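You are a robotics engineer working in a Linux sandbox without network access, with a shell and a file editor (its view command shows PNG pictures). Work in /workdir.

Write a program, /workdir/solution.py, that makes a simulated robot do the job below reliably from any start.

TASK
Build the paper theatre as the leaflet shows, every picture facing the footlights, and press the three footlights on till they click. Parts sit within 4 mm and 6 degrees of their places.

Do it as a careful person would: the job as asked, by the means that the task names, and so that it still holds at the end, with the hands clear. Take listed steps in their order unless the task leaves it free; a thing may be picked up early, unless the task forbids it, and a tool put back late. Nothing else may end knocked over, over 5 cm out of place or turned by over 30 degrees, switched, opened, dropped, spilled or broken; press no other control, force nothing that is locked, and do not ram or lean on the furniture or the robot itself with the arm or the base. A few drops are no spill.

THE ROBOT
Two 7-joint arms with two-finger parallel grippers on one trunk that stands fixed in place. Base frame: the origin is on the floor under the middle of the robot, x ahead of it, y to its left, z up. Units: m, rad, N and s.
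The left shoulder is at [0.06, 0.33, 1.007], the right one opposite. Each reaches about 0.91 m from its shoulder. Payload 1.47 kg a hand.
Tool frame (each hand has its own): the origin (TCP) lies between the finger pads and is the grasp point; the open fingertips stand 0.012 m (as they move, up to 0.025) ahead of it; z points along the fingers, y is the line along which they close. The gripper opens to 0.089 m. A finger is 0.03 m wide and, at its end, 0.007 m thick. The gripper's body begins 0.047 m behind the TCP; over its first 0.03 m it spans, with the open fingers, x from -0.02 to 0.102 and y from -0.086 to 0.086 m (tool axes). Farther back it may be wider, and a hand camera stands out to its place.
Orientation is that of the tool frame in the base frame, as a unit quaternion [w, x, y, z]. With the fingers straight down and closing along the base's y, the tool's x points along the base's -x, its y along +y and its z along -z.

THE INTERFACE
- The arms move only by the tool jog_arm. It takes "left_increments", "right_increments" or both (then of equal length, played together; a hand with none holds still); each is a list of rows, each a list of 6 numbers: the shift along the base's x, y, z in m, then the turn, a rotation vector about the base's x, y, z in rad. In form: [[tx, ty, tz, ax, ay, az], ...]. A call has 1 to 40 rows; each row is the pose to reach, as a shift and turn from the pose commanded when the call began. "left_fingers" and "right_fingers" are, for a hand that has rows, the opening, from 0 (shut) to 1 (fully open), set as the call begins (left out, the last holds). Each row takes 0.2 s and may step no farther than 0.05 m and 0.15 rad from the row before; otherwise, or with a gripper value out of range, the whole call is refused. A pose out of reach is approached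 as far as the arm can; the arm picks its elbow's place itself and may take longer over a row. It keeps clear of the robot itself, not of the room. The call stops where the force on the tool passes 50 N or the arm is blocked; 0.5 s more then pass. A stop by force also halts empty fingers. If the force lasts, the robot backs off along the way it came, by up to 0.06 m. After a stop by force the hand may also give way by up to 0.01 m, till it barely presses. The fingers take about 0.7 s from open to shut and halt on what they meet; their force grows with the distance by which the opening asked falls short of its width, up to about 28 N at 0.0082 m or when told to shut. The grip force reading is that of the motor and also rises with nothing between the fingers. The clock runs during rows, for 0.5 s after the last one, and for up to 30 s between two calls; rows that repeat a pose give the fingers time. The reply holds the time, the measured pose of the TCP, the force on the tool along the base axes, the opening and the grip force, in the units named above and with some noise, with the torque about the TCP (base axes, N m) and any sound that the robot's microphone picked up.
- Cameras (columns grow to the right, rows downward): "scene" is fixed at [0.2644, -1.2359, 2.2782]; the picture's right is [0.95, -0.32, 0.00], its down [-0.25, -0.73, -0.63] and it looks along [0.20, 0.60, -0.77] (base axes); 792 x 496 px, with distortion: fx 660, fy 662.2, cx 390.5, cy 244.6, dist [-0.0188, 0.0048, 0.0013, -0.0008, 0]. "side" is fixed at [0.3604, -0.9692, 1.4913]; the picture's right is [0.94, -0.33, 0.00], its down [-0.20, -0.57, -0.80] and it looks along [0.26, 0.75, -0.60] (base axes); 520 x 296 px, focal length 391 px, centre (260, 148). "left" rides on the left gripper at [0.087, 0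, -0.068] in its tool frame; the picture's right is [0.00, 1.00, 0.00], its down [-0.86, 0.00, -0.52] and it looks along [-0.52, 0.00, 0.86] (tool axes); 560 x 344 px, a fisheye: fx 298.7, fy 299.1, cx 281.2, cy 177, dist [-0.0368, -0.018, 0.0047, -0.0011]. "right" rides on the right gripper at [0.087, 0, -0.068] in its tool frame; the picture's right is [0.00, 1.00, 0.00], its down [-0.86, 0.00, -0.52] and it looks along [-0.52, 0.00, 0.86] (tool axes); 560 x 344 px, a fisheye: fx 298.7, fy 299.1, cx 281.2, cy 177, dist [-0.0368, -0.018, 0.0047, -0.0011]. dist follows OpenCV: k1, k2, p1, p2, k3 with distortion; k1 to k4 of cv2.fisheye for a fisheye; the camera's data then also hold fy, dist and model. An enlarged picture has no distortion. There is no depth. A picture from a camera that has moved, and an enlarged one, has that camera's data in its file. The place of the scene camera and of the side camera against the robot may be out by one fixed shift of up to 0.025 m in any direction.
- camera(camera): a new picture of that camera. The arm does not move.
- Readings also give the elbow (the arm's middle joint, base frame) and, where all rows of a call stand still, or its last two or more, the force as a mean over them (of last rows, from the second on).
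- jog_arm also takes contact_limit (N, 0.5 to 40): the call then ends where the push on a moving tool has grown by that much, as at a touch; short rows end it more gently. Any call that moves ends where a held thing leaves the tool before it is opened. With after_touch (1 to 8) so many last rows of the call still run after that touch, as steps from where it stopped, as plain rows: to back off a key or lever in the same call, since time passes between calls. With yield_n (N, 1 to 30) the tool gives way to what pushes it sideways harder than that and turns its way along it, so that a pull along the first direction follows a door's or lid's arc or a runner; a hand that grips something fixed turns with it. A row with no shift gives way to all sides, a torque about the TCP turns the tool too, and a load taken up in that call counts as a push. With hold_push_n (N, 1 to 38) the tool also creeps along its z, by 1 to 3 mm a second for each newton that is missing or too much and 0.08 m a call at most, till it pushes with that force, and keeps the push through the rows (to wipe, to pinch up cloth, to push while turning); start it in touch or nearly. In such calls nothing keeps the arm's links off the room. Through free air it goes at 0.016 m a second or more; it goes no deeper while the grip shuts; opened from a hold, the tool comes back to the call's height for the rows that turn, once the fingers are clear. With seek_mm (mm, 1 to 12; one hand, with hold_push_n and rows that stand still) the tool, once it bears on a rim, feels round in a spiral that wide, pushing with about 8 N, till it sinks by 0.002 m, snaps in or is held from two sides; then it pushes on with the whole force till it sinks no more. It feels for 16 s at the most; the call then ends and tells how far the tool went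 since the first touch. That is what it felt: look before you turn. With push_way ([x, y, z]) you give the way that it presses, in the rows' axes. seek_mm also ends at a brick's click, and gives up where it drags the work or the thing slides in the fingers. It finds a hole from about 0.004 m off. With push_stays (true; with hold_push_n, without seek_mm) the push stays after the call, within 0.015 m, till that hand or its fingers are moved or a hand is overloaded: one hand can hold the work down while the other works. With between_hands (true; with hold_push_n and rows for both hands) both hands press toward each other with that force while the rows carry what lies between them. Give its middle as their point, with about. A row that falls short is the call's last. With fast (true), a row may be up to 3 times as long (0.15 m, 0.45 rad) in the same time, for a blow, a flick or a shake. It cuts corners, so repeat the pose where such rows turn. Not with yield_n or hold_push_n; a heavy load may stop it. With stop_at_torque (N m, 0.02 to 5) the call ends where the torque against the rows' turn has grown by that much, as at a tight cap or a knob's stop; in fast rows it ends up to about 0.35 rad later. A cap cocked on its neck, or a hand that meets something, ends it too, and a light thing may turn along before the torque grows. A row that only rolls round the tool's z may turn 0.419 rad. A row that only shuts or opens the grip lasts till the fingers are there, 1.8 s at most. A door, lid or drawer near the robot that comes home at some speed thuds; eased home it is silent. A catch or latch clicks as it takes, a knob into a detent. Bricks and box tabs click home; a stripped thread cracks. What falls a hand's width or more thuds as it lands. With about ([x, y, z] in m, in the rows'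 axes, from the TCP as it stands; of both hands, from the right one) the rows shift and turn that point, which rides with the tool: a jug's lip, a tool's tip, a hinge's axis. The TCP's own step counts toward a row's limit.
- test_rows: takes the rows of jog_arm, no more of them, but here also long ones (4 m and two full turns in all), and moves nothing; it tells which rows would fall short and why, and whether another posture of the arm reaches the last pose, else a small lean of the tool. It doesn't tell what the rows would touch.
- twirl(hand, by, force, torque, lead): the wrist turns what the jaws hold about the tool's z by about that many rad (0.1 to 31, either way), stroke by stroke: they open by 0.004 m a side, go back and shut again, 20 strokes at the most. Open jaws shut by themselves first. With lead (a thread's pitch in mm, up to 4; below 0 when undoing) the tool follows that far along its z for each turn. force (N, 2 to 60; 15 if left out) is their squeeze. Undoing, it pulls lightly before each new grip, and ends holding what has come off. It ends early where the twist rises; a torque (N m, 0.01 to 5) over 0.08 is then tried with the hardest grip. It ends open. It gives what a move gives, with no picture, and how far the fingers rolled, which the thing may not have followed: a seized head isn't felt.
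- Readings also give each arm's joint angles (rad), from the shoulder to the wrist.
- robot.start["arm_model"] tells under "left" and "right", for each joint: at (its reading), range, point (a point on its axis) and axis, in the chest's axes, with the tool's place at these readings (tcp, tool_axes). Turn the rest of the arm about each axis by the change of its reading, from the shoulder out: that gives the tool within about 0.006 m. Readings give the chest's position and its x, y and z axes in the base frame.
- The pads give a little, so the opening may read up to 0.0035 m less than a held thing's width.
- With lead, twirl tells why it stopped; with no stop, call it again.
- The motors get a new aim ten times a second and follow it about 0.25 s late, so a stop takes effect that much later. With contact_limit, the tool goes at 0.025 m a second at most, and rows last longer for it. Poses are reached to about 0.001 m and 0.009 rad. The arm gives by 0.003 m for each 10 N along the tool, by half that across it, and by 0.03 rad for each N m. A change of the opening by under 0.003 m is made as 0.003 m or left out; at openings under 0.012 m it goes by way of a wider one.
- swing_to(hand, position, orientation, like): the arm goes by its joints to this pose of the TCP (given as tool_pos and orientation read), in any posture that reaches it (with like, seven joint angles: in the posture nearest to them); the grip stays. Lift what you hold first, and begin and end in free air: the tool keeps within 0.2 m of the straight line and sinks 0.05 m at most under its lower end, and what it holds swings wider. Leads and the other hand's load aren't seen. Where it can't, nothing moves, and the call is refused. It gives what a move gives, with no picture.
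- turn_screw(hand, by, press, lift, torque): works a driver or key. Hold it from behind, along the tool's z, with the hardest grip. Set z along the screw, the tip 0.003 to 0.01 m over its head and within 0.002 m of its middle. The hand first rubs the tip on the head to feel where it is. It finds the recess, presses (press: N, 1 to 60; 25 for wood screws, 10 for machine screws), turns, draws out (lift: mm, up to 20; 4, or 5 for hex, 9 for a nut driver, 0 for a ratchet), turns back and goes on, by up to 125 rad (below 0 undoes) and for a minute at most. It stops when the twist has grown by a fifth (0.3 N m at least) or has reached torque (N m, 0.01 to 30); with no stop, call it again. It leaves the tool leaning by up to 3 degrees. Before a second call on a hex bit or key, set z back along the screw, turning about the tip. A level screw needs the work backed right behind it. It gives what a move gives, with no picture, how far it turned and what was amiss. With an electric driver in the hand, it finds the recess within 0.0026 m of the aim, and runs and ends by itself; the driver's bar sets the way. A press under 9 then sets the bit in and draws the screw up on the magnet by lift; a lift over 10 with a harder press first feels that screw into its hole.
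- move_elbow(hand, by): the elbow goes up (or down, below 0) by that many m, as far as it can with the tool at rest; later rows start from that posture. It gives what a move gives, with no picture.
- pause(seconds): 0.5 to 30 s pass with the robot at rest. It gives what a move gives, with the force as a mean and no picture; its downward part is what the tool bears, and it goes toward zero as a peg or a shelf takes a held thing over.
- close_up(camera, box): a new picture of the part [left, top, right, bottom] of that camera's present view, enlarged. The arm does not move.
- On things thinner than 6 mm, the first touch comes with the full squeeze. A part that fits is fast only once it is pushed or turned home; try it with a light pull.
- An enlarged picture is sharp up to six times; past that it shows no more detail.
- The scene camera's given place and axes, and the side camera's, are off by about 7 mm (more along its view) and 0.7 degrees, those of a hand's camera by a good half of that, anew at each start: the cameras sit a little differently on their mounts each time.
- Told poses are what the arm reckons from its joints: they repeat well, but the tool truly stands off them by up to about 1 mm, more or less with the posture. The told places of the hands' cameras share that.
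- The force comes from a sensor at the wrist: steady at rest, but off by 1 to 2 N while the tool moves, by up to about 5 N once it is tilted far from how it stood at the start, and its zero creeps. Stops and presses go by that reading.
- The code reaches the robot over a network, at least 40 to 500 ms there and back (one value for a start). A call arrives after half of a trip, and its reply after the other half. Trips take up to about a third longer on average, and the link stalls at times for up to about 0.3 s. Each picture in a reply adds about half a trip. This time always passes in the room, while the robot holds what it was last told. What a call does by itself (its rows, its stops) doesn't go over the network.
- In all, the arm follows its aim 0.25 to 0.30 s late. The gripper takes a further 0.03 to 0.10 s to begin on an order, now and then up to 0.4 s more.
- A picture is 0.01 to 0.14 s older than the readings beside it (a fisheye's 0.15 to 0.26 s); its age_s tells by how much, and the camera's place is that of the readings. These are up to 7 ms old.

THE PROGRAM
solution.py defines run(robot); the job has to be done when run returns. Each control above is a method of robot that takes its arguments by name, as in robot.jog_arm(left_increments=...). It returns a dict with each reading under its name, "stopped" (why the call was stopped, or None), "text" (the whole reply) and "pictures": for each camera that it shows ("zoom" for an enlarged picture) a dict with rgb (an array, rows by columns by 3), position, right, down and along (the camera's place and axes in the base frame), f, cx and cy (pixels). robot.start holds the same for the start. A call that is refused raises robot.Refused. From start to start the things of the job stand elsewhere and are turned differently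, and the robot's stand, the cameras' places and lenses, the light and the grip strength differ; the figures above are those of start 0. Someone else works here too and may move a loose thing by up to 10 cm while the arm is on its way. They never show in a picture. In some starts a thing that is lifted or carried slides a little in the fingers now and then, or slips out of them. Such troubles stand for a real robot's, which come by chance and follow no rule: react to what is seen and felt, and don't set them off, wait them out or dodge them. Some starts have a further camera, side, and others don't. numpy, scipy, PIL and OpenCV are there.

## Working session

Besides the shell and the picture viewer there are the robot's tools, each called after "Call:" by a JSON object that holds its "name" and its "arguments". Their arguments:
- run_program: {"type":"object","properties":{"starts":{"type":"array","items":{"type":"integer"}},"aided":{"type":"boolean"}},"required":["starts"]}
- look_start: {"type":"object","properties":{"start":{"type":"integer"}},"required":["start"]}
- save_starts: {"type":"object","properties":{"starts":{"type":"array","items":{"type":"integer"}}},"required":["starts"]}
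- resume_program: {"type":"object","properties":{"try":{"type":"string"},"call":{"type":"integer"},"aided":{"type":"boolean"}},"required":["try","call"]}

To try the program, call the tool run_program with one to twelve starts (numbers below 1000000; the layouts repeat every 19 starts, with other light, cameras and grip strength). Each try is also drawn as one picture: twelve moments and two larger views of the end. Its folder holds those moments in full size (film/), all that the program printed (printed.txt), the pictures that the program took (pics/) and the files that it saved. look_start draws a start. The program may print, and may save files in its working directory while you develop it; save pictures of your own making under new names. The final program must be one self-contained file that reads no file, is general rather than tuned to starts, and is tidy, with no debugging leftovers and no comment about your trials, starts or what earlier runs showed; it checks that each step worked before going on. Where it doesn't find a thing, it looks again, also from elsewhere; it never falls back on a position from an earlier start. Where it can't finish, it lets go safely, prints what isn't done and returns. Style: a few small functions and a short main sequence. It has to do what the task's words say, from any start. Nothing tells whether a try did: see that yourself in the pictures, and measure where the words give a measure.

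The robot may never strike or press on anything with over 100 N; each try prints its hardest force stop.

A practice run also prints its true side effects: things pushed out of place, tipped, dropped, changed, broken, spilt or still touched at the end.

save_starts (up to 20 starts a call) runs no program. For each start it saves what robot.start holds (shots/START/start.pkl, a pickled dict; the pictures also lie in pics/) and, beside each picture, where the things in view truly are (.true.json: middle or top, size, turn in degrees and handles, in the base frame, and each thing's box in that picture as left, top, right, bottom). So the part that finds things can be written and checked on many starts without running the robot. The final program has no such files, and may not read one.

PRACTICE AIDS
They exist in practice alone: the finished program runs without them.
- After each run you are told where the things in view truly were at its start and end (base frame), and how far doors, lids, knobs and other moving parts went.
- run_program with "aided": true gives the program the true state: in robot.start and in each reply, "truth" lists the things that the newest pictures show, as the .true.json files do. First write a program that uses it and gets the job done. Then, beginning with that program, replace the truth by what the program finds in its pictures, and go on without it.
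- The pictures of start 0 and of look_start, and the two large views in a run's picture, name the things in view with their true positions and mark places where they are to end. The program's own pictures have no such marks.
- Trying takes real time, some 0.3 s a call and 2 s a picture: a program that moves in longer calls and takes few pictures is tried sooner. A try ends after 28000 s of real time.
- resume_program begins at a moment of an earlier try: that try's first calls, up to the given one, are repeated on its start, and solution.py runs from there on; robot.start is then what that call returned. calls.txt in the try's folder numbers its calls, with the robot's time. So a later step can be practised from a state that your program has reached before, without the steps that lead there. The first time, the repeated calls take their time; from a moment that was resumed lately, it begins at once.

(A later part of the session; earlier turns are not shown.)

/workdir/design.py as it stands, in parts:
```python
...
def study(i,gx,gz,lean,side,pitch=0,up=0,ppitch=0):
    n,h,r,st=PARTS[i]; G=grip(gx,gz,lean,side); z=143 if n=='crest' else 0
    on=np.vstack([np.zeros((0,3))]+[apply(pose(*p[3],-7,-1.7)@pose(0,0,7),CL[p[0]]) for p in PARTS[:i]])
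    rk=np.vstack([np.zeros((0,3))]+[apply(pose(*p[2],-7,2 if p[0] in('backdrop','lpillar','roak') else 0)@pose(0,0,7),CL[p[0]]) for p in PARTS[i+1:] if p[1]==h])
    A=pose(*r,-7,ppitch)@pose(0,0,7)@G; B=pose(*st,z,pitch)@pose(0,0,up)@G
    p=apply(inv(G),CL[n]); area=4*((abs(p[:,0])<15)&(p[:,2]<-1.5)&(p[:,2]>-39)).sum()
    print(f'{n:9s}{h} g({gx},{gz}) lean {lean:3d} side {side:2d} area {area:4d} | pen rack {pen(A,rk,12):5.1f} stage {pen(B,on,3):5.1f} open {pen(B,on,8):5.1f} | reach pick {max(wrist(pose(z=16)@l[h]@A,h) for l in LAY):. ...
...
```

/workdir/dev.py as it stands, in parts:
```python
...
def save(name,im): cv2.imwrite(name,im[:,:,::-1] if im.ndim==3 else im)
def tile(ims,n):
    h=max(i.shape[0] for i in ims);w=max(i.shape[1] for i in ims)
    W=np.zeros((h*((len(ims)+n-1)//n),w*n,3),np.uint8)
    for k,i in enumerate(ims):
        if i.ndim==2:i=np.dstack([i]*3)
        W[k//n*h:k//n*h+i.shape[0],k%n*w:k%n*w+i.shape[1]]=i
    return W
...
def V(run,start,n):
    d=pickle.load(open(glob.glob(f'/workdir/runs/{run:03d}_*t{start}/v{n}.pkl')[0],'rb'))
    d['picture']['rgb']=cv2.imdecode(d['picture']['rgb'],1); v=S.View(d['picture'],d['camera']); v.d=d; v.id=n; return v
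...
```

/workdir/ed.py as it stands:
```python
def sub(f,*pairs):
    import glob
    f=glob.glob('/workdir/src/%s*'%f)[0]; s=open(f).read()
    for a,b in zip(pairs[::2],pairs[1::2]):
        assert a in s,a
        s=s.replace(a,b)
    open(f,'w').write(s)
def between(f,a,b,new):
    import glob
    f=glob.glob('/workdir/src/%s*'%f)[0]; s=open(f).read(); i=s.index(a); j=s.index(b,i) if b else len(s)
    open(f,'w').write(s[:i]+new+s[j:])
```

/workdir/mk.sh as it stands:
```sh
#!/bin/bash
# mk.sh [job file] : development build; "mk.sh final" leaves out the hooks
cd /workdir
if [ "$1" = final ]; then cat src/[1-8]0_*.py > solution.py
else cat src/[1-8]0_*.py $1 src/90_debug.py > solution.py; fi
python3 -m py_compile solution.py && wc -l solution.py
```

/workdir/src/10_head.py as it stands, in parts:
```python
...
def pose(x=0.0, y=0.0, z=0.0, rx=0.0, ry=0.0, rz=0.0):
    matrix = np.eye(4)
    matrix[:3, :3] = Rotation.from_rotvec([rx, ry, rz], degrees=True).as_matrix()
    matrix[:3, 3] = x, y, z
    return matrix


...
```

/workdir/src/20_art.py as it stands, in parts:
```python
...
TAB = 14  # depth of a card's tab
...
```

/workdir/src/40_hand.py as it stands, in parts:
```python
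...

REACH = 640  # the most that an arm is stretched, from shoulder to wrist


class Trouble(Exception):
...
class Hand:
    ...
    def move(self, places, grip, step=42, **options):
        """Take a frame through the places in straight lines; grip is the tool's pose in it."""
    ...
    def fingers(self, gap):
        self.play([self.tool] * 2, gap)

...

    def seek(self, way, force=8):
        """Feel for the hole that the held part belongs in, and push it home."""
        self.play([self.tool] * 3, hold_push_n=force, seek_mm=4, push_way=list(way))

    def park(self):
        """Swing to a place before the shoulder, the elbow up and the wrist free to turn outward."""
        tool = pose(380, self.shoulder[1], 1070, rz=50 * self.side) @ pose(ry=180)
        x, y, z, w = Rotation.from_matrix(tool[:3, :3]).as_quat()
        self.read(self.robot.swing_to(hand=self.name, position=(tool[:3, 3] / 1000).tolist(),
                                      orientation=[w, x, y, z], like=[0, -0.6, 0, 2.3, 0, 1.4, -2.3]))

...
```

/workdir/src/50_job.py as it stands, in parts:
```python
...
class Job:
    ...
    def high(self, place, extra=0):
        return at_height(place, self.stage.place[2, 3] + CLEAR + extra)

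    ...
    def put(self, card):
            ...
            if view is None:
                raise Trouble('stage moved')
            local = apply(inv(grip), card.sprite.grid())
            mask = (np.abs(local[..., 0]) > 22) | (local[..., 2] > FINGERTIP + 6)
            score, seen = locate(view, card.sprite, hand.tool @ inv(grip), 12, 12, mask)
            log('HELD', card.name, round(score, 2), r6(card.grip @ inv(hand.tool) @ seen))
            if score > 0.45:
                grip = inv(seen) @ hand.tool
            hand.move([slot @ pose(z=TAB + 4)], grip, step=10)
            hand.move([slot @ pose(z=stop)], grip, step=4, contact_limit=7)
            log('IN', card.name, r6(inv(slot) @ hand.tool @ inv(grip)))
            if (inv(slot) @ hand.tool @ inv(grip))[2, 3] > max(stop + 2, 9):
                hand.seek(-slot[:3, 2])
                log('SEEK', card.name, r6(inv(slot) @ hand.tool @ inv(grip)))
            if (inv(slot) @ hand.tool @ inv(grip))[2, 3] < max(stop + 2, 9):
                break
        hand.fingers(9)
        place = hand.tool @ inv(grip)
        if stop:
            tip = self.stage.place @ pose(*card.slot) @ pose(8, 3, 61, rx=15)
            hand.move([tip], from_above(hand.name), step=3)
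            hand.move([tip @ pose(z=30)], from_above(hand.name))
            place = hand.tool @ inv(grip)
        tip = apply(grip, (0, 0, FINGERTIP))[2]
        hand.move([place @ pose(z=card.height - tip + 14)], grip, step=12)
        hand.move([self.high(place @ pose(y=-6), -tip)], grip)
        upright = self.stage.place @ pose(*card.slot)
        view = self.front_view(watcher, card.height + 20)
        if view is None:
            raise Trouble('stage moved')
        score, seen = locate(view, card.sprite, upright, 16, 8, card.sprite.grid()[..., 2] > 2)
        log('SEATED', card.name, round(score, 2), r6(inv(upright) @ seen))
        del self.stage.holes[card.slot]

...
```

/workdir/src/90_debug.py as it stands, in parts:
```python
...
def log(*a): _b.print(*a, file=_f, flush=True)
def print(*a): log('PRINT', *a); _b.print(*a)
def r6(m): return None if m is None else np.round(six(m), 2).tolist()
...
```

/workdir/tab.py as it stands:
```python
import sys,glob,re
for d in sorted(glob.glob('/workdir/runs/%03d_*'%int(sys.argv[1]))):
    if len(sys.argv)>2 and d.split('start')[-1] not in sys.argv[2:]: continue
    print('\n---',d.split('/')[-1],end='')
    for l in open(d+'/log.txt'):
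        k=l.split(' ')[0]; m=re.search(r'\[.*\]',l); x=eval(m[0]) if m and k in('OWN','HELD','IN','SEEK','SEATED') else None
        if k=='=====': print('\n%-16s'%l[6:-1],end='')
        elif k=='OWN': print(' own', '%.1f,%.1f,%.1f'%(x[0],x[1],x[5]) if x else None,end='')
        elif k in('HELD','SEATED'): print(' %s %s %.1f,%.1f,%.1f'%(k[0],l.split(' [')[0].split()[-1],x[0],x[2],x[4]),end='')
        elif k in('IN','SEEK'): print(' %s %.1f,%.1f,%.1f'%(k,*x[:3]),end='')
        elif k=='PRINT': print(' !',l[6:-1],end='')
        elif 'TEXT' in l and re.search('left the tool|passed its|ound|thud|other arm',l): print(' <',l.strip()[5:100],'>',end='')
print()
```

Call:
{"name": "run_program", "arguments": {"starts": [0,8,3], "aided": true}}

```text
start 0: the program ran to its end; ended at 350 s after 118 calls; force stops 0; side effects: none; picture: runs/016_start0/film.png
truly, at the start (base frame, m): theatre stage middle [0.693, -0.146, 0.758], turned 90.0 degrees; night sky backdrop middle [0.779, 0.136, 0.814], turned -90.0 degrees; pine cut-out middle [0.72, 0.21, 0.81], turned -90.0 degrees; pine cut-out middle [0.783, -0.497, 0.81], turned -80.0 degrees; cottage cut-out middle [0.635, -0.37, 0.782], turned -80.0 degrees; left oak cut-out middle [0.774, -0.43, 0.809], turned -80.0 degrees; right oak cut-out middle [0.72, 0.063, 0.809], turned -90.0 degrees; deer cut-out middle [0.656, 0.135, 0.785], turned -90.0 degrees; fern cut-out middle [0.655, 0.21, 0.77], turned -90.0 degrees; fern cut-out middle [0.658, -0.508, 0.77], turned -80.0 degrees; fox cut-out middle [0.656, 0.06, 0.774], turned -90.0 degrees; toadstool cut-out middle [0.647, -0.439, 0.769], turned -80.0 degrees; hare cut-out middle [0.6, 0.209, 0.773], turned -90.0 degrees; left curtain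 pillar middle [0.719, 0.133, 0.819], turned -90.0 degrees; right curtain pillar middle [0.76, -0.346, 0.819], turned -80.0 degrees; star crest middle [0.601, 0.104, 0.768], turned -90.0 degrees
truly, at the end (base frame, m): theatre stage middle [0.583, -0.162, 0.758], turned -85.0 degrees; night sky backdrop middle [0.65, -0.156, 0.825], turned -85.0 degrees; pine cut-out middle [0.714, 0.208, 0.81], turned -90.0 degrees; pine cut-out middle [0.754, -0.499, 0.81], turned -81.0 degrees; cottage cut-out middle [0.603, -0.372, 0.782], turned -81.0 degrees; left oak cut-out middle [0.743, -0.433, 0.809], turned -81.0 degrees; right oak cut-out middle [0.714, 0.061, 0.809], turned -90.0 degrees; deer cut-out middle [0.649, 0.134, 0.785], turned -90.0 degrees; fern cut-out middle [0.649, 0.208, 0.77], turned -90.0 degrees; fern cut-out middle [0.625, -0.51, 0.77], turned -81.0 degrees; fox cut-out middle [0.649, 0.058, 0.774], turned -90.0 degrees; toadstool cut-out middle [0.614, -0.441, 0.769], turned -81.0 degrees; hare cut-out middle [0.594, 0.208, 0.773], turned -90.0 degrees; left curtain pillar middle [0.714, 0.131, 0.819], turned -90.0 degrees; right curtain pillar middle [0.731, -0.349, 0.819], turned -81.0 degrees; star crest middle [0.594, 0.103, 0.768], turned -90.0 degrees
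<run_path>.Trouble: stage moved

start 8: the program ran to its end; ended at 406 s after 210 calls; force stops 1, the hardest at 66 N; side effects: none; picture: runs/016_start8/film.png
truly, at the start (base frame, m): theatre stage middle [0.551, -0.098, 0.758], turned -93.0 degrees; night sky backdrop middle [0.668, 0.185, 0.814], turned -90.0 degrees; pine cut-out middle [0.61, 0.26, 0.81], turned -90.0 degrees; pine cut-out middle [0.67, -0.445, 0.81], turned -90.0 degrees; cottage cut-out middle [0.545, -0.295, 0.782], turned -90.0 degrees; left oak cut-out middle [0.672, -0.377, 0.809], turned -90.0 degrees; right oak cut-out middle [0.608, 0.113, 0.809], turned -90.0 degrees; deer cut-out middle [0.545, 0.186, 0.785], turned -90.0 degrees; fern cut-out middle [0.545, 0.26, 0.77], turned -90.0 degrees; fern cut-out middle [0.545, -0.435, 0.77], turned -90.0 degrees; fox cut-out middle [0.545, 0.11, 0.774], turned -90.0 degrees; toadstool cut-out middle [0.545, -0.365, 0.769], turned -90.0 degrees; hare cut-out middle [0.49, 0.26, 0.773], turned -90.0 degrees; left curtain pillar middle [0.608, 0.183, 0.819], turned -90.0 degrees; right curtain pillar middle [0.672, -0.292, 0.819], turned -90.0 degrees; star crest middle [0.49, 0.155, 0.768], turned -90.0 degrees
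truly, at the end (base frame, m): theatre stage middle [0.488, -0.092, 0.758], turned -91.0 degrees; night sky backdrop middle [0.559, -0.093, 0.825], turned -91.0 degrees; pine cut-out middle [0.534, -0.033, 0.821], turned -91.0 degrees; pine cut-out middle [0.53, -0.153, 0.821], turned -91.0 degrees; cottage cut-out middle [0.53, -0.088, 0.793], turned -91.0 degrees; left oak cut-out middle [0.505, -0.023, 0.82], turned -91.0 degrees; right oak cut-out middle [0.504, -0.162, 0.82], turned -91.0 degrees; deer cut-out middle [0.504, -0.118, 0.796], turned -91.0 degrees; fern cut-out middle [0.545, 0.26, 0.77], turned -90.0 degrees; fern cut-out middle [0.545, -0.435, 0.77], turned -90.0 degrees; fox cut-out middle [0.545, 0.11, 0.774], turned -90.0 degrees; toadstool cut-out middle [0.545, -0.365, 0.769], turned -90.0 degrees; hare cut-out middle [0.49, 0.26, 0.773], turned -90.0 degrees; left curtain pillar middle [0.608, 0.183, 0.819], turned -90.0 degrees; right curtain pillar middle [0.672, -0.292, 0.819], turned -90.0 degrees; star crest middle [0.49, 0.155, 0.768], turned -90.0 degrees
<run_path>.Trouble: stopped in row 11 (left hand): the force on the tool passed its limit at 66 N (the readings are from after the stop) (hand on the other arm); the commanded pose is now the measured one

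start 3: the program ran to its end; ended at 437 s after 218 calls; force stops 1, the hardest at 59 N; side effects: none; picture: runs/016_start3/film.png
truly, at the start (base frame, m): theatre stage middle [0.662, -0.15, 0.758], turned -85.0 degrees; night sky backdrop middle [0.768, 0.135, 0.814], turned -90.0 degrees; pine cut-out middle [0.71, 0.21, 0.81], turned -90.0 degrees; pine cut-out middle [0.781, -0.502, 0.81], turned -85.0 degrees; cottage cut-out middle [0.644, -0.363, 0.782], turned -85.0 degrees; left oak cut-out middle [0.777, -0.434, 0.809], turned -85.0 degrees; right oak cut-out middle [0.708, 0.063, 0.809], turned -90.0 degrees; deer cut-out middle [0.645, 0.136, 0.785], turned -90.0 degrees; fern cut-out middle [0.645, 0.21, 0.77], turned -90.0 degrees; fern cut-out middle [0.655, -0.502, 0.77], turned -85.0 degrees; fox cut-out middle [0.645, 0.06, 0.774], turned -90.0 degrees; toadstool cut-out middle [0.65, -0.433, 0.769], turned -85.0 degrees; hare cut-out middle [0.59, 0.21, 0.773], turned -90.0 degrees; left curtain pillar middle [0.708, 0.133, 0.819], turned -90.0 degrees; right curtain pillar middle [0.77, -0.35, 0.819], turned -85.0 degrees; star crest middle [0.59, 0.105, 0.768], turned -90.0 degrees
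truly, at the end (base frame, m): theatre stage middle [0.598, -0.146, 0.758], turned -89.0 degrees; night sky backdrop middle [0.669, -0.145, 0.825], turned -89.0 degrees; pine cut-out middle [0.639, -0.086, 0.821], turned -89.0 degrees; pine cut-out middle [0.64, -0.206, 0.821], turned -90.0 degrees; cottage cut-out middle [0.639, -0.141, 0.793], turned -89.0 degrees; left oak cut-out middle [0.613, -0.077, 0.82], turned -89.0 degrees; right oak cut-out middle [0.614, -0.215, 0.82], turned -89.0 degrees; deer cut-out middle [0.614, -0.171, 0.796], turned -89.0 degrees; fern cut-out middle [0.645, 0.21, 0.77], turned -90.0 degrees; fern cut-out middle [0.641, -0.504, 0.77], turned -85.0 degrees; fox cut-out middle [0.645, 0.06, 0.774], turned -90.0 degrees; toadstool cut-out middle [0.635, -0.434, 0.769], turned -85.0 degrees; hare cut-out middle [0.59, 0.21, 0.773], turned -90.0 degrees; left curtain pillar middle [0.708, 0.133, 0.819], turned -90.0 degrees; right curtain pillar middle [0.755, -0.352, 0.819], turned -86.0 degrees; star crest middle [0.59, 0.105, 0.768], turned -90.0 degrees
<run_path>.Trouble: stopped in row 12 (right hand): the force on the tool passed its limit at 59 N (the readings are from after the stop) (hand on the other arm); the commanded pose is now the measured one
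```

```bash
cd /workdir && python3 tab.py 16
```

```text
--- 016_start0
backdrop 97      own 580.5,-157.4,-87.1 H 0.8 -0.5,0.0,0.6 IN -0.2,0.4,9.9 SEEK 2.8,1.6,0.7 ! <run_path>.Trouble: stage moved
--- 016_start3
backdrop 75      own 598.0,-145.9,-89.6 H 0.77 -1.0,-1.0,0.6 IN -0.3,-0.3,0.2 S 0.75 -1.0,-0.5,0.4
cottage 95       own 597.8,-147.1,-89.5 H 0.9 0.5,0.0,-0.0 IN 0.3,0.4,10.7 S 0.9 -0.0,0.0,0.4
left pine 117    own 597.2,-146.2,-89.6 H 0.87 -0.5,0.0,0.6 IN -0.2,-0.2,-0.3 S 0.84 0.5,-0.5,0.0
right pine 137   own 597.9,-147.3,-89.6 H 0.87 0.5,0.0,-0.0 IN 0.1,-0.3,-0.3 S 0.85 0.5,-0.5,0.0
deer 157         own 597.3,-146.1,-89.6 H 0.67 -1.0,-1.0,1.2 IN -0.3,0.0,0.2 S 0.67 0.0,-0.5,0.0
right oak 177    own 597.8,-145.9,-89.6 H 0.64 -0.5,-1.0,0.0 IN -0.1,0.0,0.6 S 0.8 -0.0,0.0,-0.4
left oak 197     own 597.5,-147.0,-89.5 H 0.8 -0.5,-2.0,0.0 IN 0.4,0.9,0.0 S 0.84 0.5,0.0,0.0
fox 217          < stopped in row 12 (right hand): the force on the tool passed its limit at 59 N (the readings ar > ! <run_path>.Trouble: stopped in row 12 (right hand): the force on the tool passed its limit at 59 N (the readings are from after the stop) (hand on the other arm); the commanded pose is now the measured one
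--- 016_start8
backdrop 66      own 488.0,-92.6,-90.9 H 0.79 0.5,-0.5,-0.0 IN -0.1,0.1,0.3 S 0.77 -1.0,-0.5,0.4
cottage 86       own 489.0,-92.5,-90.8 H 0.89 -0.5,-1.0,-0.0 IN 0.1,0.8,10.9 S 0.89 -0.0,0.0,0.4
left pine 108    own 487.8,-92.6,-90.8 H 0.89 -1.5,-0.5,-0.0 IN 0.3,0.5,0.3 S 0.84 -0.5,0.0,0.0
right pine 128   own 489.1,-92.9,-90.9 H 0.87 1.0,-1.0,-0.6 IN 0.3,-0.6,-0.4 S 0.84 0.5,-0.5,0.0
deer 148         own 488.0,-92.5,-90.9 H 0.71 -0.5,-1.0,1.2 IN -0.2,-0.2,10.3 SEEK 0.4,-0.4,0.7 S 0.69 0.0,-0.5,0.4
right oak 169    own 488.4,-92.5,-90.8 H 0.74 -1.0,-1.0,0.0 IN 0.2,0.4,0.7 S 0.84 0.0,0.5,0.0
left oak 189     own 488.9,-92.5,-90.9 H 0.8 0.0,-1.5,0.6 IN 0.4,0.4,-0.1 S 0.8 -0.5,0.0,0.0
fox 209          < stopped in row 11 (left hand): the force on the tool passed its limit at 66 N (the readings are > ! <run_path>.Trouble: stopped in row 11 (left hand): the force on the tool passed its limit at 66 N (the readings are from after the stop) (hand on the other arm); the commanded pose is now the measured one
```

```bash
cd /workdir && for s in 3 8; do grep -B7 "^Traceback" runs/016_start$s/log.txt | grep "#" | cut -c1-170;  grep "aim/watch" runs/016_start$s/log.txt | cut -c1-80 | tail -n 3; done; grep -B3 -A2 "^SEEK" runs/016_start0/log.txt runs/016_start8/log.txt -h | cut -c1-200; grep -h -B1 "^IN backdrop" runs/016_start0/log.txt;  grep -h -B1 "^IN deer" runs/016_start8/log.txt; ls runs/016_start3/film; python3 -c "
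from dev import *
ims=[cv2.imread(sorted(glob.glob(f'runs/016_start{s}/film/*'))[k])[:,:,::-1] for s in (3,8) for k in (-1,-2)]; print([i.shape for i in ims]); save('v/a.png',tile(ims,2))"
```

```text
  #216 t432.8 r put n2 at [606.1, -75.0, 955.2] e [1.0, 0.6, 0.5, 0.1, -0.1, 0.0] F [0.0, -0.3, -0.1] gap 8.1 0.2 q7 -1.3 
  #217 view 50 l front_view/put (560, 560)
  #218 t436.5 r aim/watch/pick n17 at [484.9, -134.2, 978.3] e [57.5, 111.8, 11.2, 8.3, 9.3, -43.1] F [0.5, -2.1, 2.6] gap 0.0 0.1 q7 -1.6 stopped in row 12 
  #178 t368.8 r aim/watch/pick n2 at [427.5, -245.7, 966.7] e [0.3, -0.6, -0.4, 
  #198 t401.3 l aim/watch/pick n17 at [427.3, -0.4, 966.8] e [-0.4, -0.1, -0.3, 
  #218 t436.5 r aim/watch/pick n17 at [484.9, -134.2, 978.3] e [57.5, 111.8, 11.
  #208 t402.1 r put n2 at [498.3, -19.0, 954.8] e [0.2, 0.2, 0.2, 0.0, 0.0, -0.0] F [0.0, 0.2, -0.4] gap 8.1 0.1 q7 -0.9 
  #209 view 48 l front_view/put (560, 560)
  #210 t405.9 r aim/watch/pick n17 at [380.4, -75.2, 977.7] e [61.7, 116.3, 10.8, 8.6, 10.8, -46.0] F [-0.9, -1.1, 1.2] gap 0.0 20.9 q7 -1.3 stopped in row 11 
  #170 t340.0 r aim/watch/pick n2 at [318.6, -191.5, 966.4] e [0.7, 0.0, -0.5, 0
  #190 t372.1 l aim/watch/pick n17 at [318.0, 34.2, 966.7] e [-0.2, -0.2, -0.2, 
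  #210 t405.9 r aim/watch/pick n17 at [380.4, -75.2, 977.7] e [61.7, 116.3, 10.8
IN backdrop [-0.16, 0.43, 9.89, 0.11, 0.04, 0.04]
  #114 t343.9 l seek/put n3 at [647.8, -138.2, 896.4] e [0.1, -1.0, -9.5, -0.9, -0.3, 1.5] F [0.7, -5.4, 7.8] gap 3.2 24.9 q7 -1.4 
     TEXT the left tool went since the first touch: [0.0, -0.0003, -0.0001]
SEEK backdrop [2.77, 1.57, 0.66, 0.4, -0.84, 1.54]
  #115 t345.7 l fingers/put n2 at [647.8, -138.1, 896.4] e [0.0, 0.1, 0.0, 0.1, 0.1, -0.0] F [0.7, -0.3, -0.4] gap 8.0 0.0 q7 -1.4 
  #116 t347.7 l put n5 at [648.5, -131.3, 917.5] e [0.9, 6.4, -8.9, 0.9, 0.4, 0.4] F [0.8, -0.2, -0.2] gap 8.0 0.0 q7 -1.4 
--
IN deer [-0.2, -0.18, 10.29, -0.05, 0.09, -0.29]
  #165 t334.2 l seek/put n3 at [502.4, -99.7, 844.4] e [0.0, -0.5, -9.6, -0.1, 0.2, 0.6] F [0.0, 0.1, 0.7] gap 3.0 22.6 q7 -1.3 stopped in row 3 (
     TEXT the left tool went since the first touch: [-0.001, -0.0006, -0.0098] | stopped in row 3 (left hand): it sank and bears again, or is held from two sides; the commanded pose is now the measure
SEEK deer [0.4, -0.38, 0.71, -0.24, 0.02, 0.34]
  #166 t335.3 l fingers/put n2 at [502.5, -99.8, 844.3] e [0.1, -0.1, -0.1, -0.0, -0.0, 0.0] F [0.1, -0.2, 0.1] gap 8.1 0.1 q7 -1.3 
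  #167 t337.0 l put n5 at [501.9, -99.9, 872.1] e [-0.2, -0.1, -0.4, 0.0, -0.0, 0.0] F [-0.1, -0.1, 0.0] gap 8.1 0.0 q7 -1.2 
  #113 t325.7 l put n9 at [647.7, -137.2, 905.9] e [0.2, 0.1, 9.9, 0.0, -0.1, 0.0] F [0.9, 0.9, -0.4] gap 2.7 25.2 q7 -1.4 stopped in row 8 (
IN backdrop [-0.16, 0.43, 9.89, 0.11, 0.04, 0.04]
  #164 t330.9 l put n9 at [502.4, -99.2, 854.0] e [-0.2, 0.1, 10.3, 0.1, 0.0, -0.3] F [-0.3, 0.5, -0.1] gap 3.0 22.5 q7 -1.3 stopped in row 7 (
IN deer [-0.2, -0.18, 10.29, -0.05, 0.09, -0.29]
00_0s.png
01_27s.png
02_44s.png
03_71s.png
04_97s.png
05_121s.png
06_163s.png
07_195s.png
08_246s.png
09_308s.png
10_360s.png
11_437s.png
[(400, 640, 3), (400, 640, 3), (400, 640, 3), (400, 640, 3)]
```

View /workdir/v/a.png

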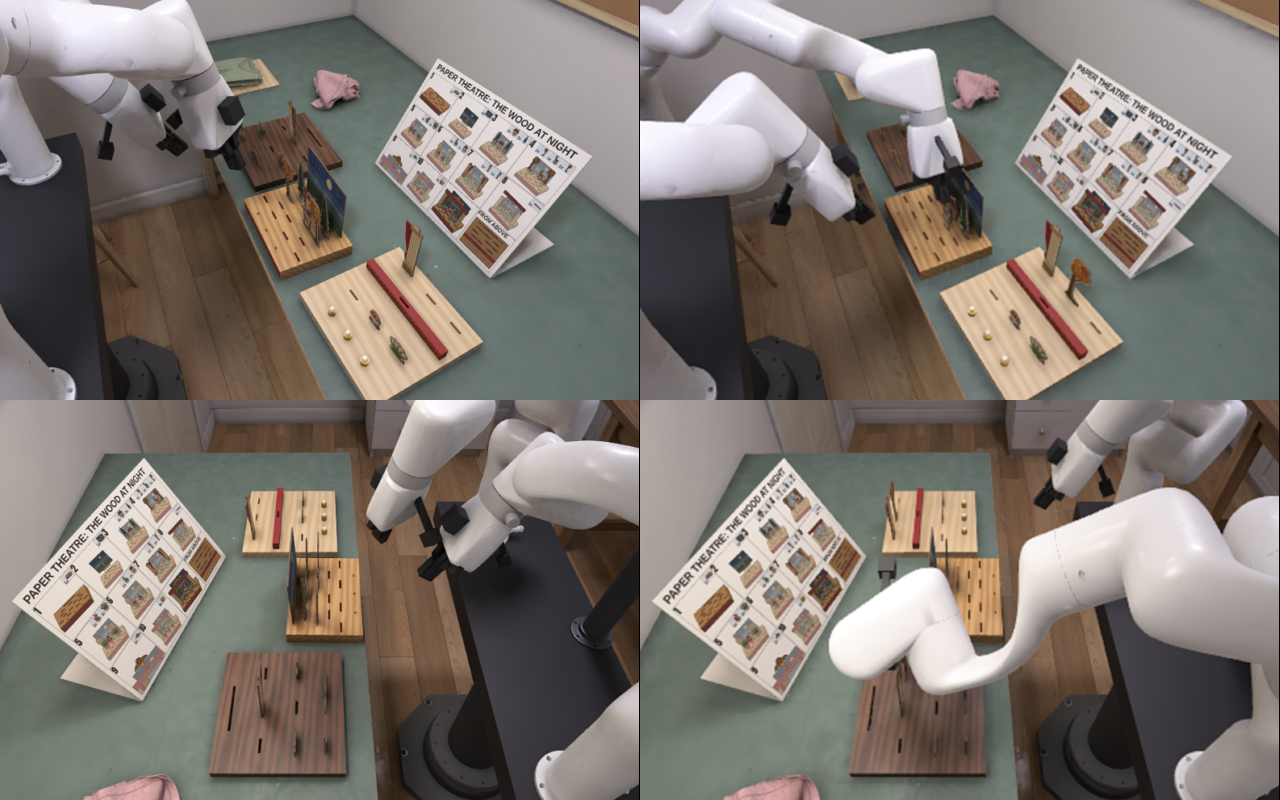

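```bash
cd /workdir && python3 - <<'E'
from ed import *
between('40',"    def seek(","    def park(",'''    def insert(self, seat, grip, depth):
        """Lower a held part into its seat. Where it bears on the rim, try a little to the side."""
        for nudge in NUDGES:
            self.move([seat @ pose(*nudge, depth + 4)], grip, step=10)
            for _ in range(2):
                self.move([seat @ pose(*nudge)], grip, step=4, contact_limit=7)
                height = (inv(seat) @ self.tool @ inv(grip))[2, 3]
                log('IN', r6(inv(seat) @ self.tool @ inv(grip)))
                if height < 2:
                    return True
            if height < depth - 5:
                return True
        return False

''')
sub('40','''to wrist
''','''to wrist
NUDGES = [(0, 0), (0, 1.5), (0, -1.5), (2.5, 0), (-2.5, 0)]
''')
between('50',"            hand.move([slot @ pose(z=TAB + 4)], grip, step=10)","        hand.fingers(9)",'''            if hand.insert(slot @ pose(z=stop), grip, TAB - stop):
                break
''')
sub('50','''        hand.move([self.high(place @ pose(y=-6), -tip)], grip)
''','''        aside = self.stage.place @ pose(-170 * hand.side, 0)
        hand.move([self.high(place @ pose(y=-6), -tip), self.high(aside, -tip)], grip)
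''')
E
./mk.sh
```

```text
830 solution.py
```

Call:
{"name": "run_program", "arguments": {"starts": [4,17,9], "aided": true}}

```text
start 4: the program ran to its end; ended at 387 s after 198 calls; force stops 0; side effects: none; picture: runs/017_start4/film.png
truly, at the start (base frame, m): theatre stage middle [0.71, -0.186, 0.758], turned -85.0 degrees; night sky backdrop middle [0.768, 0.085, 0.814], turned -90.0 degrees; pine cut-out middle [0.71, 0.16, 0.81], turned -90.0 degrees; pine cut-out middle [0.783, -0.554, 0.81], turned -87.0 degrees; cottage cut-out middle [0.651, -0.41, 0.782], turned -87.0 degrees; left oak cut-out middle [0.782, -0.486, 0.809], turned -87.0 degrees; right oak cut-out middle [0.708, 0.013, 0.809], turned -90.0 degrees; deer cut-out middle [0.645, 0.086, 0.785], turned -90.0 degrees; fern cut-out middle [0.645, 0.16, 0.77], turned -90.0 degrees; fern cut-out middle [0.658, -0.55, 0.77], turned -87.0 degrees; fox cut-out middle [0.645, 0.01, 0.774], turned -90.0 degrees; toadstool cut-out middle [0.655, -0.48, 0.769], turned -87.0 degrees; hare cut-out middle [0.59, 0.16, 0.773], turned -90.0 degrees; left curtain pillar middle [0.708, 0.083, 0.819], turned -90.0 degrees; right curtain pillar middle [0.778, -0.401, 0.819], turned -87.0 degrees; star crest middle [0.59, 0.055, 0.768], turned -90.0 degrees
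truly, at the end (base frame, m): theatre stage middle [0.586, -0.204, 0.758], turned -88.0 degrees; night sky backdrop middle [0.657, -0.202, 0.825], turned -88.0 degrees; pine cut-out middle [0.626, -0.142, 0.821], turned -88.0 degrees; pine cut-out middle [0.63, -0.263, 0.821], turned -88.0 degrees; cottage cut-out middle [0.628, -0.198, 0.793], turned -88.0 degrees; left oak cut-out middle [0.75, -0.49, 0.809], turned -88.0 degrees; right oak cut-out middle [0.604, -0.272, 0.82], turned -88.0 degrees; deer cut-out middle [0.602, -0.228, 0.796], turned -88.0 degrees; fern cut-out middle [0.645, 0.16, 0.77], turned -90.0 degrees; fern cut-out middle [0.627, -0.553, 0.77], turned -88.0 degrees; fox cut-out middle [0.645, 0.01, 0.774], turned -90.0 degrees; toadstool cut-out middle [0.624, -0.483, 0.769], turned -88.0 degrees; hare cut-out middle [0.59, 0.16, 0.773], turned -90.0 degrees; left curtain pillar middle [0.708, 0.083, 0.819], turned -90.0 degrees; right curtain pillar middle [0.746, -0.405, 0.819], turned -88.0 degrees; star crest middle [0.59, 0.055, 0.768], turned -90.0 degrees
<run_path>.Trouble: stage moved

start 17: the program ran to its end; ended at 643 s after 347 calls; force stops 0; side effects: none; picture: runs/017_start17/film.png
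truly, at the start (base frame, m): theatre stage middle [0.58, -0.097, 0.758], turned -96.0 degrees; night sky backdrop middle [0.689, 0.175, 0.814], turned -90.0 degrees; pine cut-out middle [0.631, 0.25, 0.81], turned -90.0 degrees; pine cut-out middle [0.674, -0.473, 0.81], turned -93.0 degrees; cottage cut-out middle [0.556, -0.318, 0.782], turned -93.0 degrees; left oak cut-out middle [0.679, -0.406, 0.809], turned -93.0 degrees; right oak cut-out middle [0.628, 0.103, 0.809], turned -90.0 degrees; deer cut-out middle [0.565, 0.176, 0.785], turned -90.0 degrees; fern cut-out middle [0.566, 0.25, 0.77], turned -90.0 degrees; fern cut-out middle [0.55, -0.458, 0.77], turned -93.0 degrees; fox cut-out middle [0.565, 0.1, 0.774], turned -90.0 degrees; toadstool cut-out middle [0.553, -0.388, 0.769], turned -93.0 degrees; hare cut-out middle [0.511, 0.251, 0.773], turned -90.0 degrees; left curtain pillar middle [0.628, 0.173, 0.819], turned -90.0 degrees; right curtain pillar middle [0.683, -0.321, 0.819], turned -93.0 degrees; star crest middle [0.51, 0.146, 0.768], turned -90.0 degrees
truly, at the end (base frame, m): theatre stage middle [0.493, -0.111, 0.758], turned -90.0 degrees; night sky backdrop middle [0.564, -0.111, 0.825], turned -90.0 degrees; pine cut-out middle [0.535, -0.051, 0.821], turned -90.0 degrees; pine cut-out middle [0.535, -0.171, 0.821], turned -90.0 degrees; cottage cut-out middle [0.535, -0.107, 0.793], turned -90.0 degrees; left oak cut-out middle [0.509, -0.042, 0.82], turned -90.0 degrees; right oak cut-out middle [0.509, -0.181, 0.82], turned -90.0 degrees; deer cut-out middle [0.509, -0.137, 0.796], turned -90.0 degrees; fern cut-out middle [0.483, -0.051, 0.781], turned -90.0 degrees; fern cut-out middle [0.483, -0.171, 0.781], turned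 -90.0 degrees; fox cut-out middle [0.483, -0.097, 0.785], turned -90.0 degrees; toadstool cut-out middle [0.457, -0.073, 0.78], turned -90.0 degrees; hare cut-out middle [0.457, -0.141, 0.784], turned -90.0 degrees; left curtain pillar middle [0.457, -0.025, 0.83], turned -90.0 degrees; right curtain pillar middle [0.676, -0.322, 0.819], turned -93.0 degrees; star crest middle [0.51, 0.146, 0.768], turned -90.0 degrees
<run_path>.Trouble: lost at pick

start 9: the program ran to its end; ended at 637 s after 355 calls; force stops 0; side effects: none; picture: runs/017_start9/film.png
truly, at the start (base frame, m): theatre stage middle [0.672, -0.048, 0.758], turned -86.0 degrees; night sky backdrop middle [0.773, 0.226, 0.814], turned -93.0 degrees; pine cut-out middle [0.719, 0.304, 0.81], turned -93.0 degrees; pine cut-out middle [0.783, -0.392, 0.81], turned -80.0 degrees; cottage cut-out middle [0.634, -0.266, 0.782], turned -80.0 degrees; left oak cut-out middle [0.773, -0.325, 0.809], turned -80.0 degrees; right oak cut-out middle [0.71, 0.156, 0.809], turned -93.0 degrees; deer cut-out middle [0.65, 0.233, 0.785], turned -93.0 degrees; fern cut-out middle [0.654, 0.307, 0.77], turned -93.0 degrees; fern cut-out middle [0.658, -0.404, 0.77], turned -80.0 degrees; fox cut-out middle [0.646, 0.157, 0.774], turned -93.0 degrees; toadstool cut-out middle [0.646, -0.335, 0.769], turned -80.0 degrees; hare cut-out middle [0.599, 0.31, 0.773], turned -93.0 degrees; left curtain pillar middle [0.713, 0.227, 0.819], turned -93.0 degrees; right curtain pillar middle [0.758, -0.241, 0.819], turned -80.0 degrees; star crest middle [0.594, 0.205, 0.768], turned -93.0 degrees
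truly, at the end (base frame, m): theatre stage middle [0.591, -0.06, 0.758], turned -90.0 degrees; night sky backdrop middle [0.662, -0.061, 0.825], turned -90.0 degrees; pine cut-out middle [0.636, -0.001, 0.821], turned -90.0 degrees; pine cut-out middle [0.633, -0.121, 0.821], turned -90.0 degrees; cottage cut-out middle [0.633, -0.056, 0.793], turned -90.0 degrees; left oak cut-out middle [0.607, 0.009, 0.82], turned -91.0 degrees; right oak cut-out middle [0.605, -0.13, 0.82], turned -90.0 degrees; deer cut-out middle [0.607, -0.086, 0.796], turned -91.0 degrees; fern cut-out middle [0.581, 0.0, 0.781], turned -91.0 degrees; fern cut-out middle [0.58, -0.12, 0.781], turned -90.0 degrees; fox cut-out middle [0.581, -0.047, 0.785], turned -91.0 degrees; toadstool cut-out middle [0.555, -0.022, 0.78], turned -90.0 degrees; hare cut-out middle [0.555, -0.091, 0.784], turned -90.0 degrees; left curtain pillar middle [0.556, 0.027, 0.83], turned -90.0 degrees; right curtain pillar middle [0.752, -0.243, 0.819], turned -80.0 degrees; star crest middle [0.578, 0.204, 0.768], turned -93.0 degrees
<run_path>.Trouble: lost at pick
```

```bash
cd /workdir && python3 tab.py 17
```

```text
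--- 017_start17
backdrop 75      own 493.2,-111.0,-90.2 H 0.82 -0.0,-2.0,-0.0 IN 0.2,-0.2,0.3 S 0.78 0.5,-1.0,0.0
cottage 95       own 492.9,-110.9,-90.0 H 0.91 0.5,-0.5,-0.0 IN 0.8,0.4,0.1 S 0.9 1.0,0.5,0.0
left pine 117    own 493.0,-110.8,-90.2 H 0.89 -0.5,-1.5,0.0 IN -0.2,0.7,-0.2 S 0.85 -0.0,-1.0,0.0
right pine 137   own 492.4,-111.4,-90.0 H 0.88 1.5,-0.5,-0.6 IN 0.0,-0.3,-0.0 S 0.85 -0.0,-0.5,-0.4
deer 157         own 493.1,-110.9,-90.2 H 0.73 0.5,-1.5,0.6 IN -0.1,0.7,9.7 IN -0.1,-0.0,0.3 S 0.69 0.5,-0.5,-0.4
right oak 178    own 493.0,-110.8,-90.2 H 0.79 -2.0,-6.5,0.6 IN 0.5,0.1,0.5 S 0.85 0.5,0.0,0.0
left oak 198     own 492.4,-111.3,-90.1 H 0.85 -0.0,-1.0,-0.0 IN 0.4,0.2,0.1 S 0.84 0.5,0.5,0.0
fox 218          own 492.9,-110.7,-90.3 H 0.75 -0.8,-3.0,-1.2 IN -0.3,0.3,-0.4 S 0.75 0.5,-0.5,-0.8
left fern 238    own 493.1,-111.1,-90.2 H 0.86 0.0,-0.0,1.2 IN -0.1,-0.0,0.7 S 0.79 -0.5,-0.5,0.0
right fern 258   own 492.5,-111.0,-90.1 H 0.84 1.5,-0.0,-1.2 IN 0.4,-0.2,1.0 S 0.75 1.0,0.0,-0.8
toadstool 278    own 492.5,-111.0,-90.1 H 0.79 0.0,-1.0,0.0 IN -0.1,0.3,-0.2 S 0.72 0.0,0.0,0.0
hare 298         own 492.8,-110.7,-90.2 H 0.77 -0.5,-1.0,-1.8 IN -0.3,0.2,0.4 S 0.78 -0.5,0.0,-0.4
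left pillar 318  own 493.1,-110.4,-90.2 H 0.87 0.5,-1.0,-0.0 IN -0.3,-0.0,-0.1 S 0.86 -0.5,0.5,0.4
right pillar 338 ! <run_path>.Trouble: lost at pick
--- 017_start4
backdrop 63      own 585.7,-202.5,-88.5 H 0.8 -2.0,-4.0,0.0 IN -0.7,1.0,8.7 IN -0.6,-0.1,0.3 S 0.76 -1.5,-2.0,0.0
cottage 84       own 585.6,-204.1,-88.3 H 0.88 0.5,1.0,0.0 IN 0.1,-0.5,-0.1 S 0.88 0.0,-0.5,0.4
left pine 106    own 585.5,-203.0,-88.5 H 0.87 2.0,-5.0,0.0 IN 1.0,0.2,-0.5 S 0.83 1.0,-2.0,0.0
right pine 126   own 585.6,-202.4,-88.3 H 0.85 -2.5,0.0,0.0 IN -0.0,-0.1,-0.1 S 0.81 0.0,-1.0,0.0
deer 146         own 586.0,-203.0,-88.5 H 0.72 -0.5,-1.5,0.6 IN -0.6,0.1,10.3 IN -0.4,-0.2,10.4 IN 0.3,1.6,10.9 IN -0.0,1.8,10.7 IN -1.3,-0.4,9.6 IN 0.4,-0.8,11.3 IN 1.4,0.8,12.2 IN 1.1,0.1,12.1 IN -2.0,-0.1,-0.3 S 0.69 0.5,-1.5,0.0
right oak 178    own 585.8,-202.7,-88.6 H 0.86 -1.0,-9.0,0.6 IN 0.2,-0.1,0.0 ! <run_path>.Trouble: stage moved
--- 017_start9
backdrop 84      own 592.0,-60.1,-90.5 H 0.79 -0.5,0.0,0.6 IN -0.5,-0.4,0.1 S 0.75 -0.5,-0.5,0.0
cottage 104      own 591.0,-60.7,-90.5 H 0.9 0.5,-0.5,0.0 IN 0.1,-0.3,0.4 S 0.89 0.5,0.5,0.0
left pine 126    own 591.9,-59.9,-90.4 H 0.88 -0.0,-0.0,-0.0 IN -0.7,-0.2,0.2 S 0.85 -0.5,0.0,0.0
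right pine 146   own 590.7,-61.0,-90.5 H 0.87 1.0,-3.5,-0.0 IN 0.2,0.1,0.1 S 0.82 0.0,0.0,0.0
deer 166         own 592.0,-59.6,-90.4 H 0.69 -0.5,-0.5,1.2 IN 0.3,-0.2,0.5 S 0.68 0.5,0.0,-0.4
right oak 186    own 591.8,-59.9,-90.5 H 0.58 0.5,-0.5,0.0 IN 0.1,0.2,0.2 S 0.84 0.0,-0.5,0.0
left oak 206     own 591.0,-60.8,-90.5 H 0.82 1.5,-2.0,-0.0 IN -0.2,-0.0,0.4 S 0.83 -0.0,0.5,-0.4
fox 226          own 591.7,-59.7,-90.4 H 0.73 -1.5,-0.5,-0.0 IN -0.2,0.1,0.6 S 0.73 -0.0,0.0,-0.8
left fern 246    own 591.7,-59.9,-90.5 H 0.84 0.5,0.0,1.2 IN -0.6,0.1,1.1 S 0.76 -1.0,0.0,0.8
right fern 266   own 591.1,-60.9,-90.5 H 0.8 0.6,-1.0,-1.8 IN 0.2,-0.4,1.3 S 0.75 1.0,-0.5,-1.2
toadstool 286    own 591.1,-61.4,-90.5 H 0.76 1.5,-1.5,0.6 IN 0.4,0.4,0.7 S 0.71 0.5,0.5,-0.4
hare 306         own 591.7,-59.5,-90.4 H 0.75 -1.5,0.4,-1.8 IN -0.0,-0.1,1.4 S 0.75 -0.5,0.5,-0.4
left pillar 326  own 592.1,-59.7,-90.4 H 0.88 0.5,0.5,0.6 IN -1.0,-0.1,0.7 S 0.87 -1.0,0.5,0.4
right pillar 346 ! <run_path>.Trouble: lost at pick
```

```bash
cd /workdir && grep -B8 "^Traceback" runs/017_start17/log.txt | cut -c1-170;  grep -A6 "r sort_cards" runs/017_start17/log.txt | tr '\n' ';'; echo; grep -A1 "front_view" runs/017_start4/log.txt | grep -o "view [0-9]* .\|moved.*" | paste - -; python3 - <<'E'
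from design import *
for g in ((-10,50,-20),(-12,53,-10),(-12,54,0),(-10,52,-40),(-10,50,-55),(-8,52,-70)):
    for p in (1,3): study(4,*g,1,p,0,2)
from dev import *
for s in (4,9,17): print([r6(V(17,s,n).d['mount']) for n in (7,15)])
E
grep -h "fit v7\|fit v15" runs/017_*/log.txt | cut -c1-80
```

```text
   fit v75 pale rack from [581.31, -388.66, 759.36, -0.0, -0.0, -92.86] moved [-0.1, -1.33, 0.0, 0.0, 0.0, 0.04]
  #342 t635.4 r fingers/pick n2 at [677.3, -325.0, 953.9] e [-0.2, 0.1, 0.2, -0.0, -0.0, -0.0] F [0.2, 0.3, 0.4] gap 20.1 0.0 q7 -1.9 
  #343 t636.5 r pick n2 at [673.1, -325.3, 932.1] e [-0.1, -0.3, 0.2, 0.1, 0.2, 0.1] F [0.2, 0.3, 0.6] gap 20.1 0.0 q7 -1.9 
  #344 t638.3 r pick n2 at [674.2, -325.1, 916.0] e [0.4, -0.1, 24.1, 0.1, -0.4, 0.1] F [0.1, 0.3, 1.5] gap 20.1 0.1 q7 -1.9 stopped in row 1 (
  #345 t640.0 r fingers/pick n2 at [673.1, -325.1, 916.1] e [-1.1, 0.0, 0.1, -0.1, 0.4, -0.0] F [0.3, 0.4, 0.6] gap 0.0 21.8 q7 -1.9 
GRIP right pillar [0.06, -0.31, 24.16, 0.01, 0.02, 0.06] -90
  #346 t641.7 r pick n5 at [673.1, -325.2, 934.3] e [0.3, -0.1, 0.2, 0.0, 0.0, -0.0] F [0.4, 0.2, 0.4] gap 0.0 21.1 q7 -1.9 
  #347 t643.3 r pick n5 at [672.9, -325.4, 1076.6] e [-0.9, -0.4, 0.1, -0.1, -0.1, 0.1] F [0.4, 0.2, 0.4] gap 0.0 21.7 q7 -1.8 
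Traceback (most recent call last):
view 23 r	moved [3.47, -2.89, 0.0, 0.0, 0.0, 0.1]
view 24 r	moved [3.52, -2.62, 0.0, 0.0, 0.0, 0.18]
view 27 l	moved [-2.07, -3.22, 0.0, 0.0, 0.0, -0.21]
view 28 l	moved [-2.2, -3.24, 0.0, 0.0, 0.0, -0.2]
view 31 r	moved [0.97, -3.89, 0.0, 0.0, 0.0, 0.24]
view 32 r	moved [1.03, -3.83, 0.0, 0.0, 0.0, 0.24]
view 35 l	moved [-0.37, -3.07, 0.0, 0.0, 0.0, -0.22]
view 36 l	moved [-0.56, -2.95, 0.0, 0.0, 0.0, -0.22]
view 39 r	moved [3.7, -4.09, 0.0, 0.0, 0.0, 0.16]
view 40 r	moved [1.14, -3.86, 0.0, 0.0, 0.0, 0.24]
view 43 r	moved [1.47, -3.68, 0.0, 0.0, 0.0, 0.24]
view 44 r	moved [4.59, -3.52, 0.0, 0.0, 0.0, 0.17]
deer     L g(-10,50) lean -20 side  1 area  408 | pen rack -18.0 stage  -1.8 open  -0.1 | reach pick 521 place 637
deer     L g(-10,50) lean -20 side  1 area  408 | pen rack -18.0 stage  -5.7 open  -3.9 | reach pick 521 place 629
deer     L g(-12,53) lean -10 side  1 area  308 | pen rack  -6.3 stage  -2.2 open  -0.4 | reach pick 534 place 666
deer     L g(-12,53) lean -10 side  1 area  308 | pen rack  -6.3 stage  -6.3 open  -4.6 | reach pick 534 place 658
deer     L g(-12,54) lean   0 side  1 area  284 | pen rack  -6.5 stage  -2.3 open  -0.5 | reach pick 551 place 700
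deer     L g(-12,54) lean   0 side  1 area  284 | pen rack  -6.5 stage  -6.6 open  -4.8 | reach pick 551 place 692
deer     L g(-10,52) lean -40 side  1 area  388 | pen rack -37.2 stage  21.6 open  21.6 | reach pick 522 place 589
deer     L g(-10,52) lean -40 side  1 area  388 | pen rack -37.2 stage  18.0 open  18.0 | reach pick 522 place 582
deer     L g(-10,50) lean -55 side  1 area  452 | pen rack -40.0 stage  22.6 open  22.8 | reach pick 536 place 567
deer     L g(-10,50) lean -55 side  1 area  452 | pen rack -40.0 stage  19.8 open  19.8 | reach pick 536 place 562
deer     L g(-8,52) lean -70 side  1 area  476 | pen rack -41.0 stage  24.9 open  26.6 | reach pick 553 place 559
deer     L g(-8,52) lean -70 side  1 area  476 | pen rack -41.0 stage  22.2 open  23.9 | reach pick 553 place 555
[[-1.02, -4.11, -8.35, 0.51, -0.05, 0.17], [1.87, -4.52, -2.62, -0.32, 0.03, 0.13]]
[[0.38, 2.51, -6.02, -0.02, -0.01, -0.06], [4.27, 2.25, 5.79, -0.21, -0.19, 0.12]]
[[3.45, 4.31, 4.33, 0.2, 0.02, 0.31], [3.79, 1.49, 4.71, 0.28, -0.26, 0.3]]
   fit v7 pale rack from [582.78, -389.1, 759.36, -0.0, -0.0, -92.0] moved [-0.6
   fit v15 dark rack from [595.52, 176.62, 759.38, -0.0, -0.0, -92.0] moved [1.6
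   fit v70 stage from [492.79, -110.73, 769.88, -0.0, -0.0, -90.21] moved [0.13,
   fit v71 dark rack from [595.02, 175.41, 759.38, -0.0, -0.0, -90.39] moved [-0
   fit v72 stage from [492.79, -110.73, 769.88, -0.0, -0.0, -90.21] moved [-0.34
   fit v73 stage from [493.13, -110.39, 769.88, -0.0, -0.0, -90.2] moved [0.68, 
   fit v74 stage from [493.13, -110.39, 769.88, -0.0, -0.0, -90.2] moved [0.75, 
   fit v75 pale rack from [581.31, -388.66, 759.36, -0.0, -0.0, -92.86] moved [-
   fit v7 pale rack from [683.16, -478.16, 759.51, 0.0, 0.0, -86.0] moved [1.24,
   fit v15 dark rack from [672.99, 85.51, 761.71, 0.0, 0.0, -90.0] moved [-0.39,
   fit v7 pale rack from [676.05, -330.49, 760.17, 0.0, 0.0, -80.0] moved [-0.66
   fit v15 dark rack from [682.25, 232.48, 759.39, -0.0, -0.0, -92.0] moved [0.8
   fit v70 stage from [591.07, -61.35, 769.89, -0.0, -0.0, -90.46] moved [-1.84,
   fit v71 stage from [591.67, -59.51, 769.89, -0.0, -0.0, -90.39] moved [1.53, 
   fit v72 stage from [591.67, -59.51, 769.89, -0.0, -0.0, -90.39] moved [1.7, -
   fit v73 dark rack from [665.52, 229.61, 759.39, -0.0, -0.0, -93.28] moved [-0
   fit v74 stage from [591.67, -59.51, 769.89, -0.0, -0.0, -90.39] moved [0.15, 
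   fit v75 stage from [592.13, -59.66, 769.89, -0.0, -0.0, -90.4] moved [1.34, -
   fit v76 stage from [592.13, -59.66, 769.89, -0.0, -0.0, -90.4] moved [1.48, -
   fit v77 pale rack from [674.26, -330.03, 760.17, 0.0, 0.0, -80.21] moved [0.8
```

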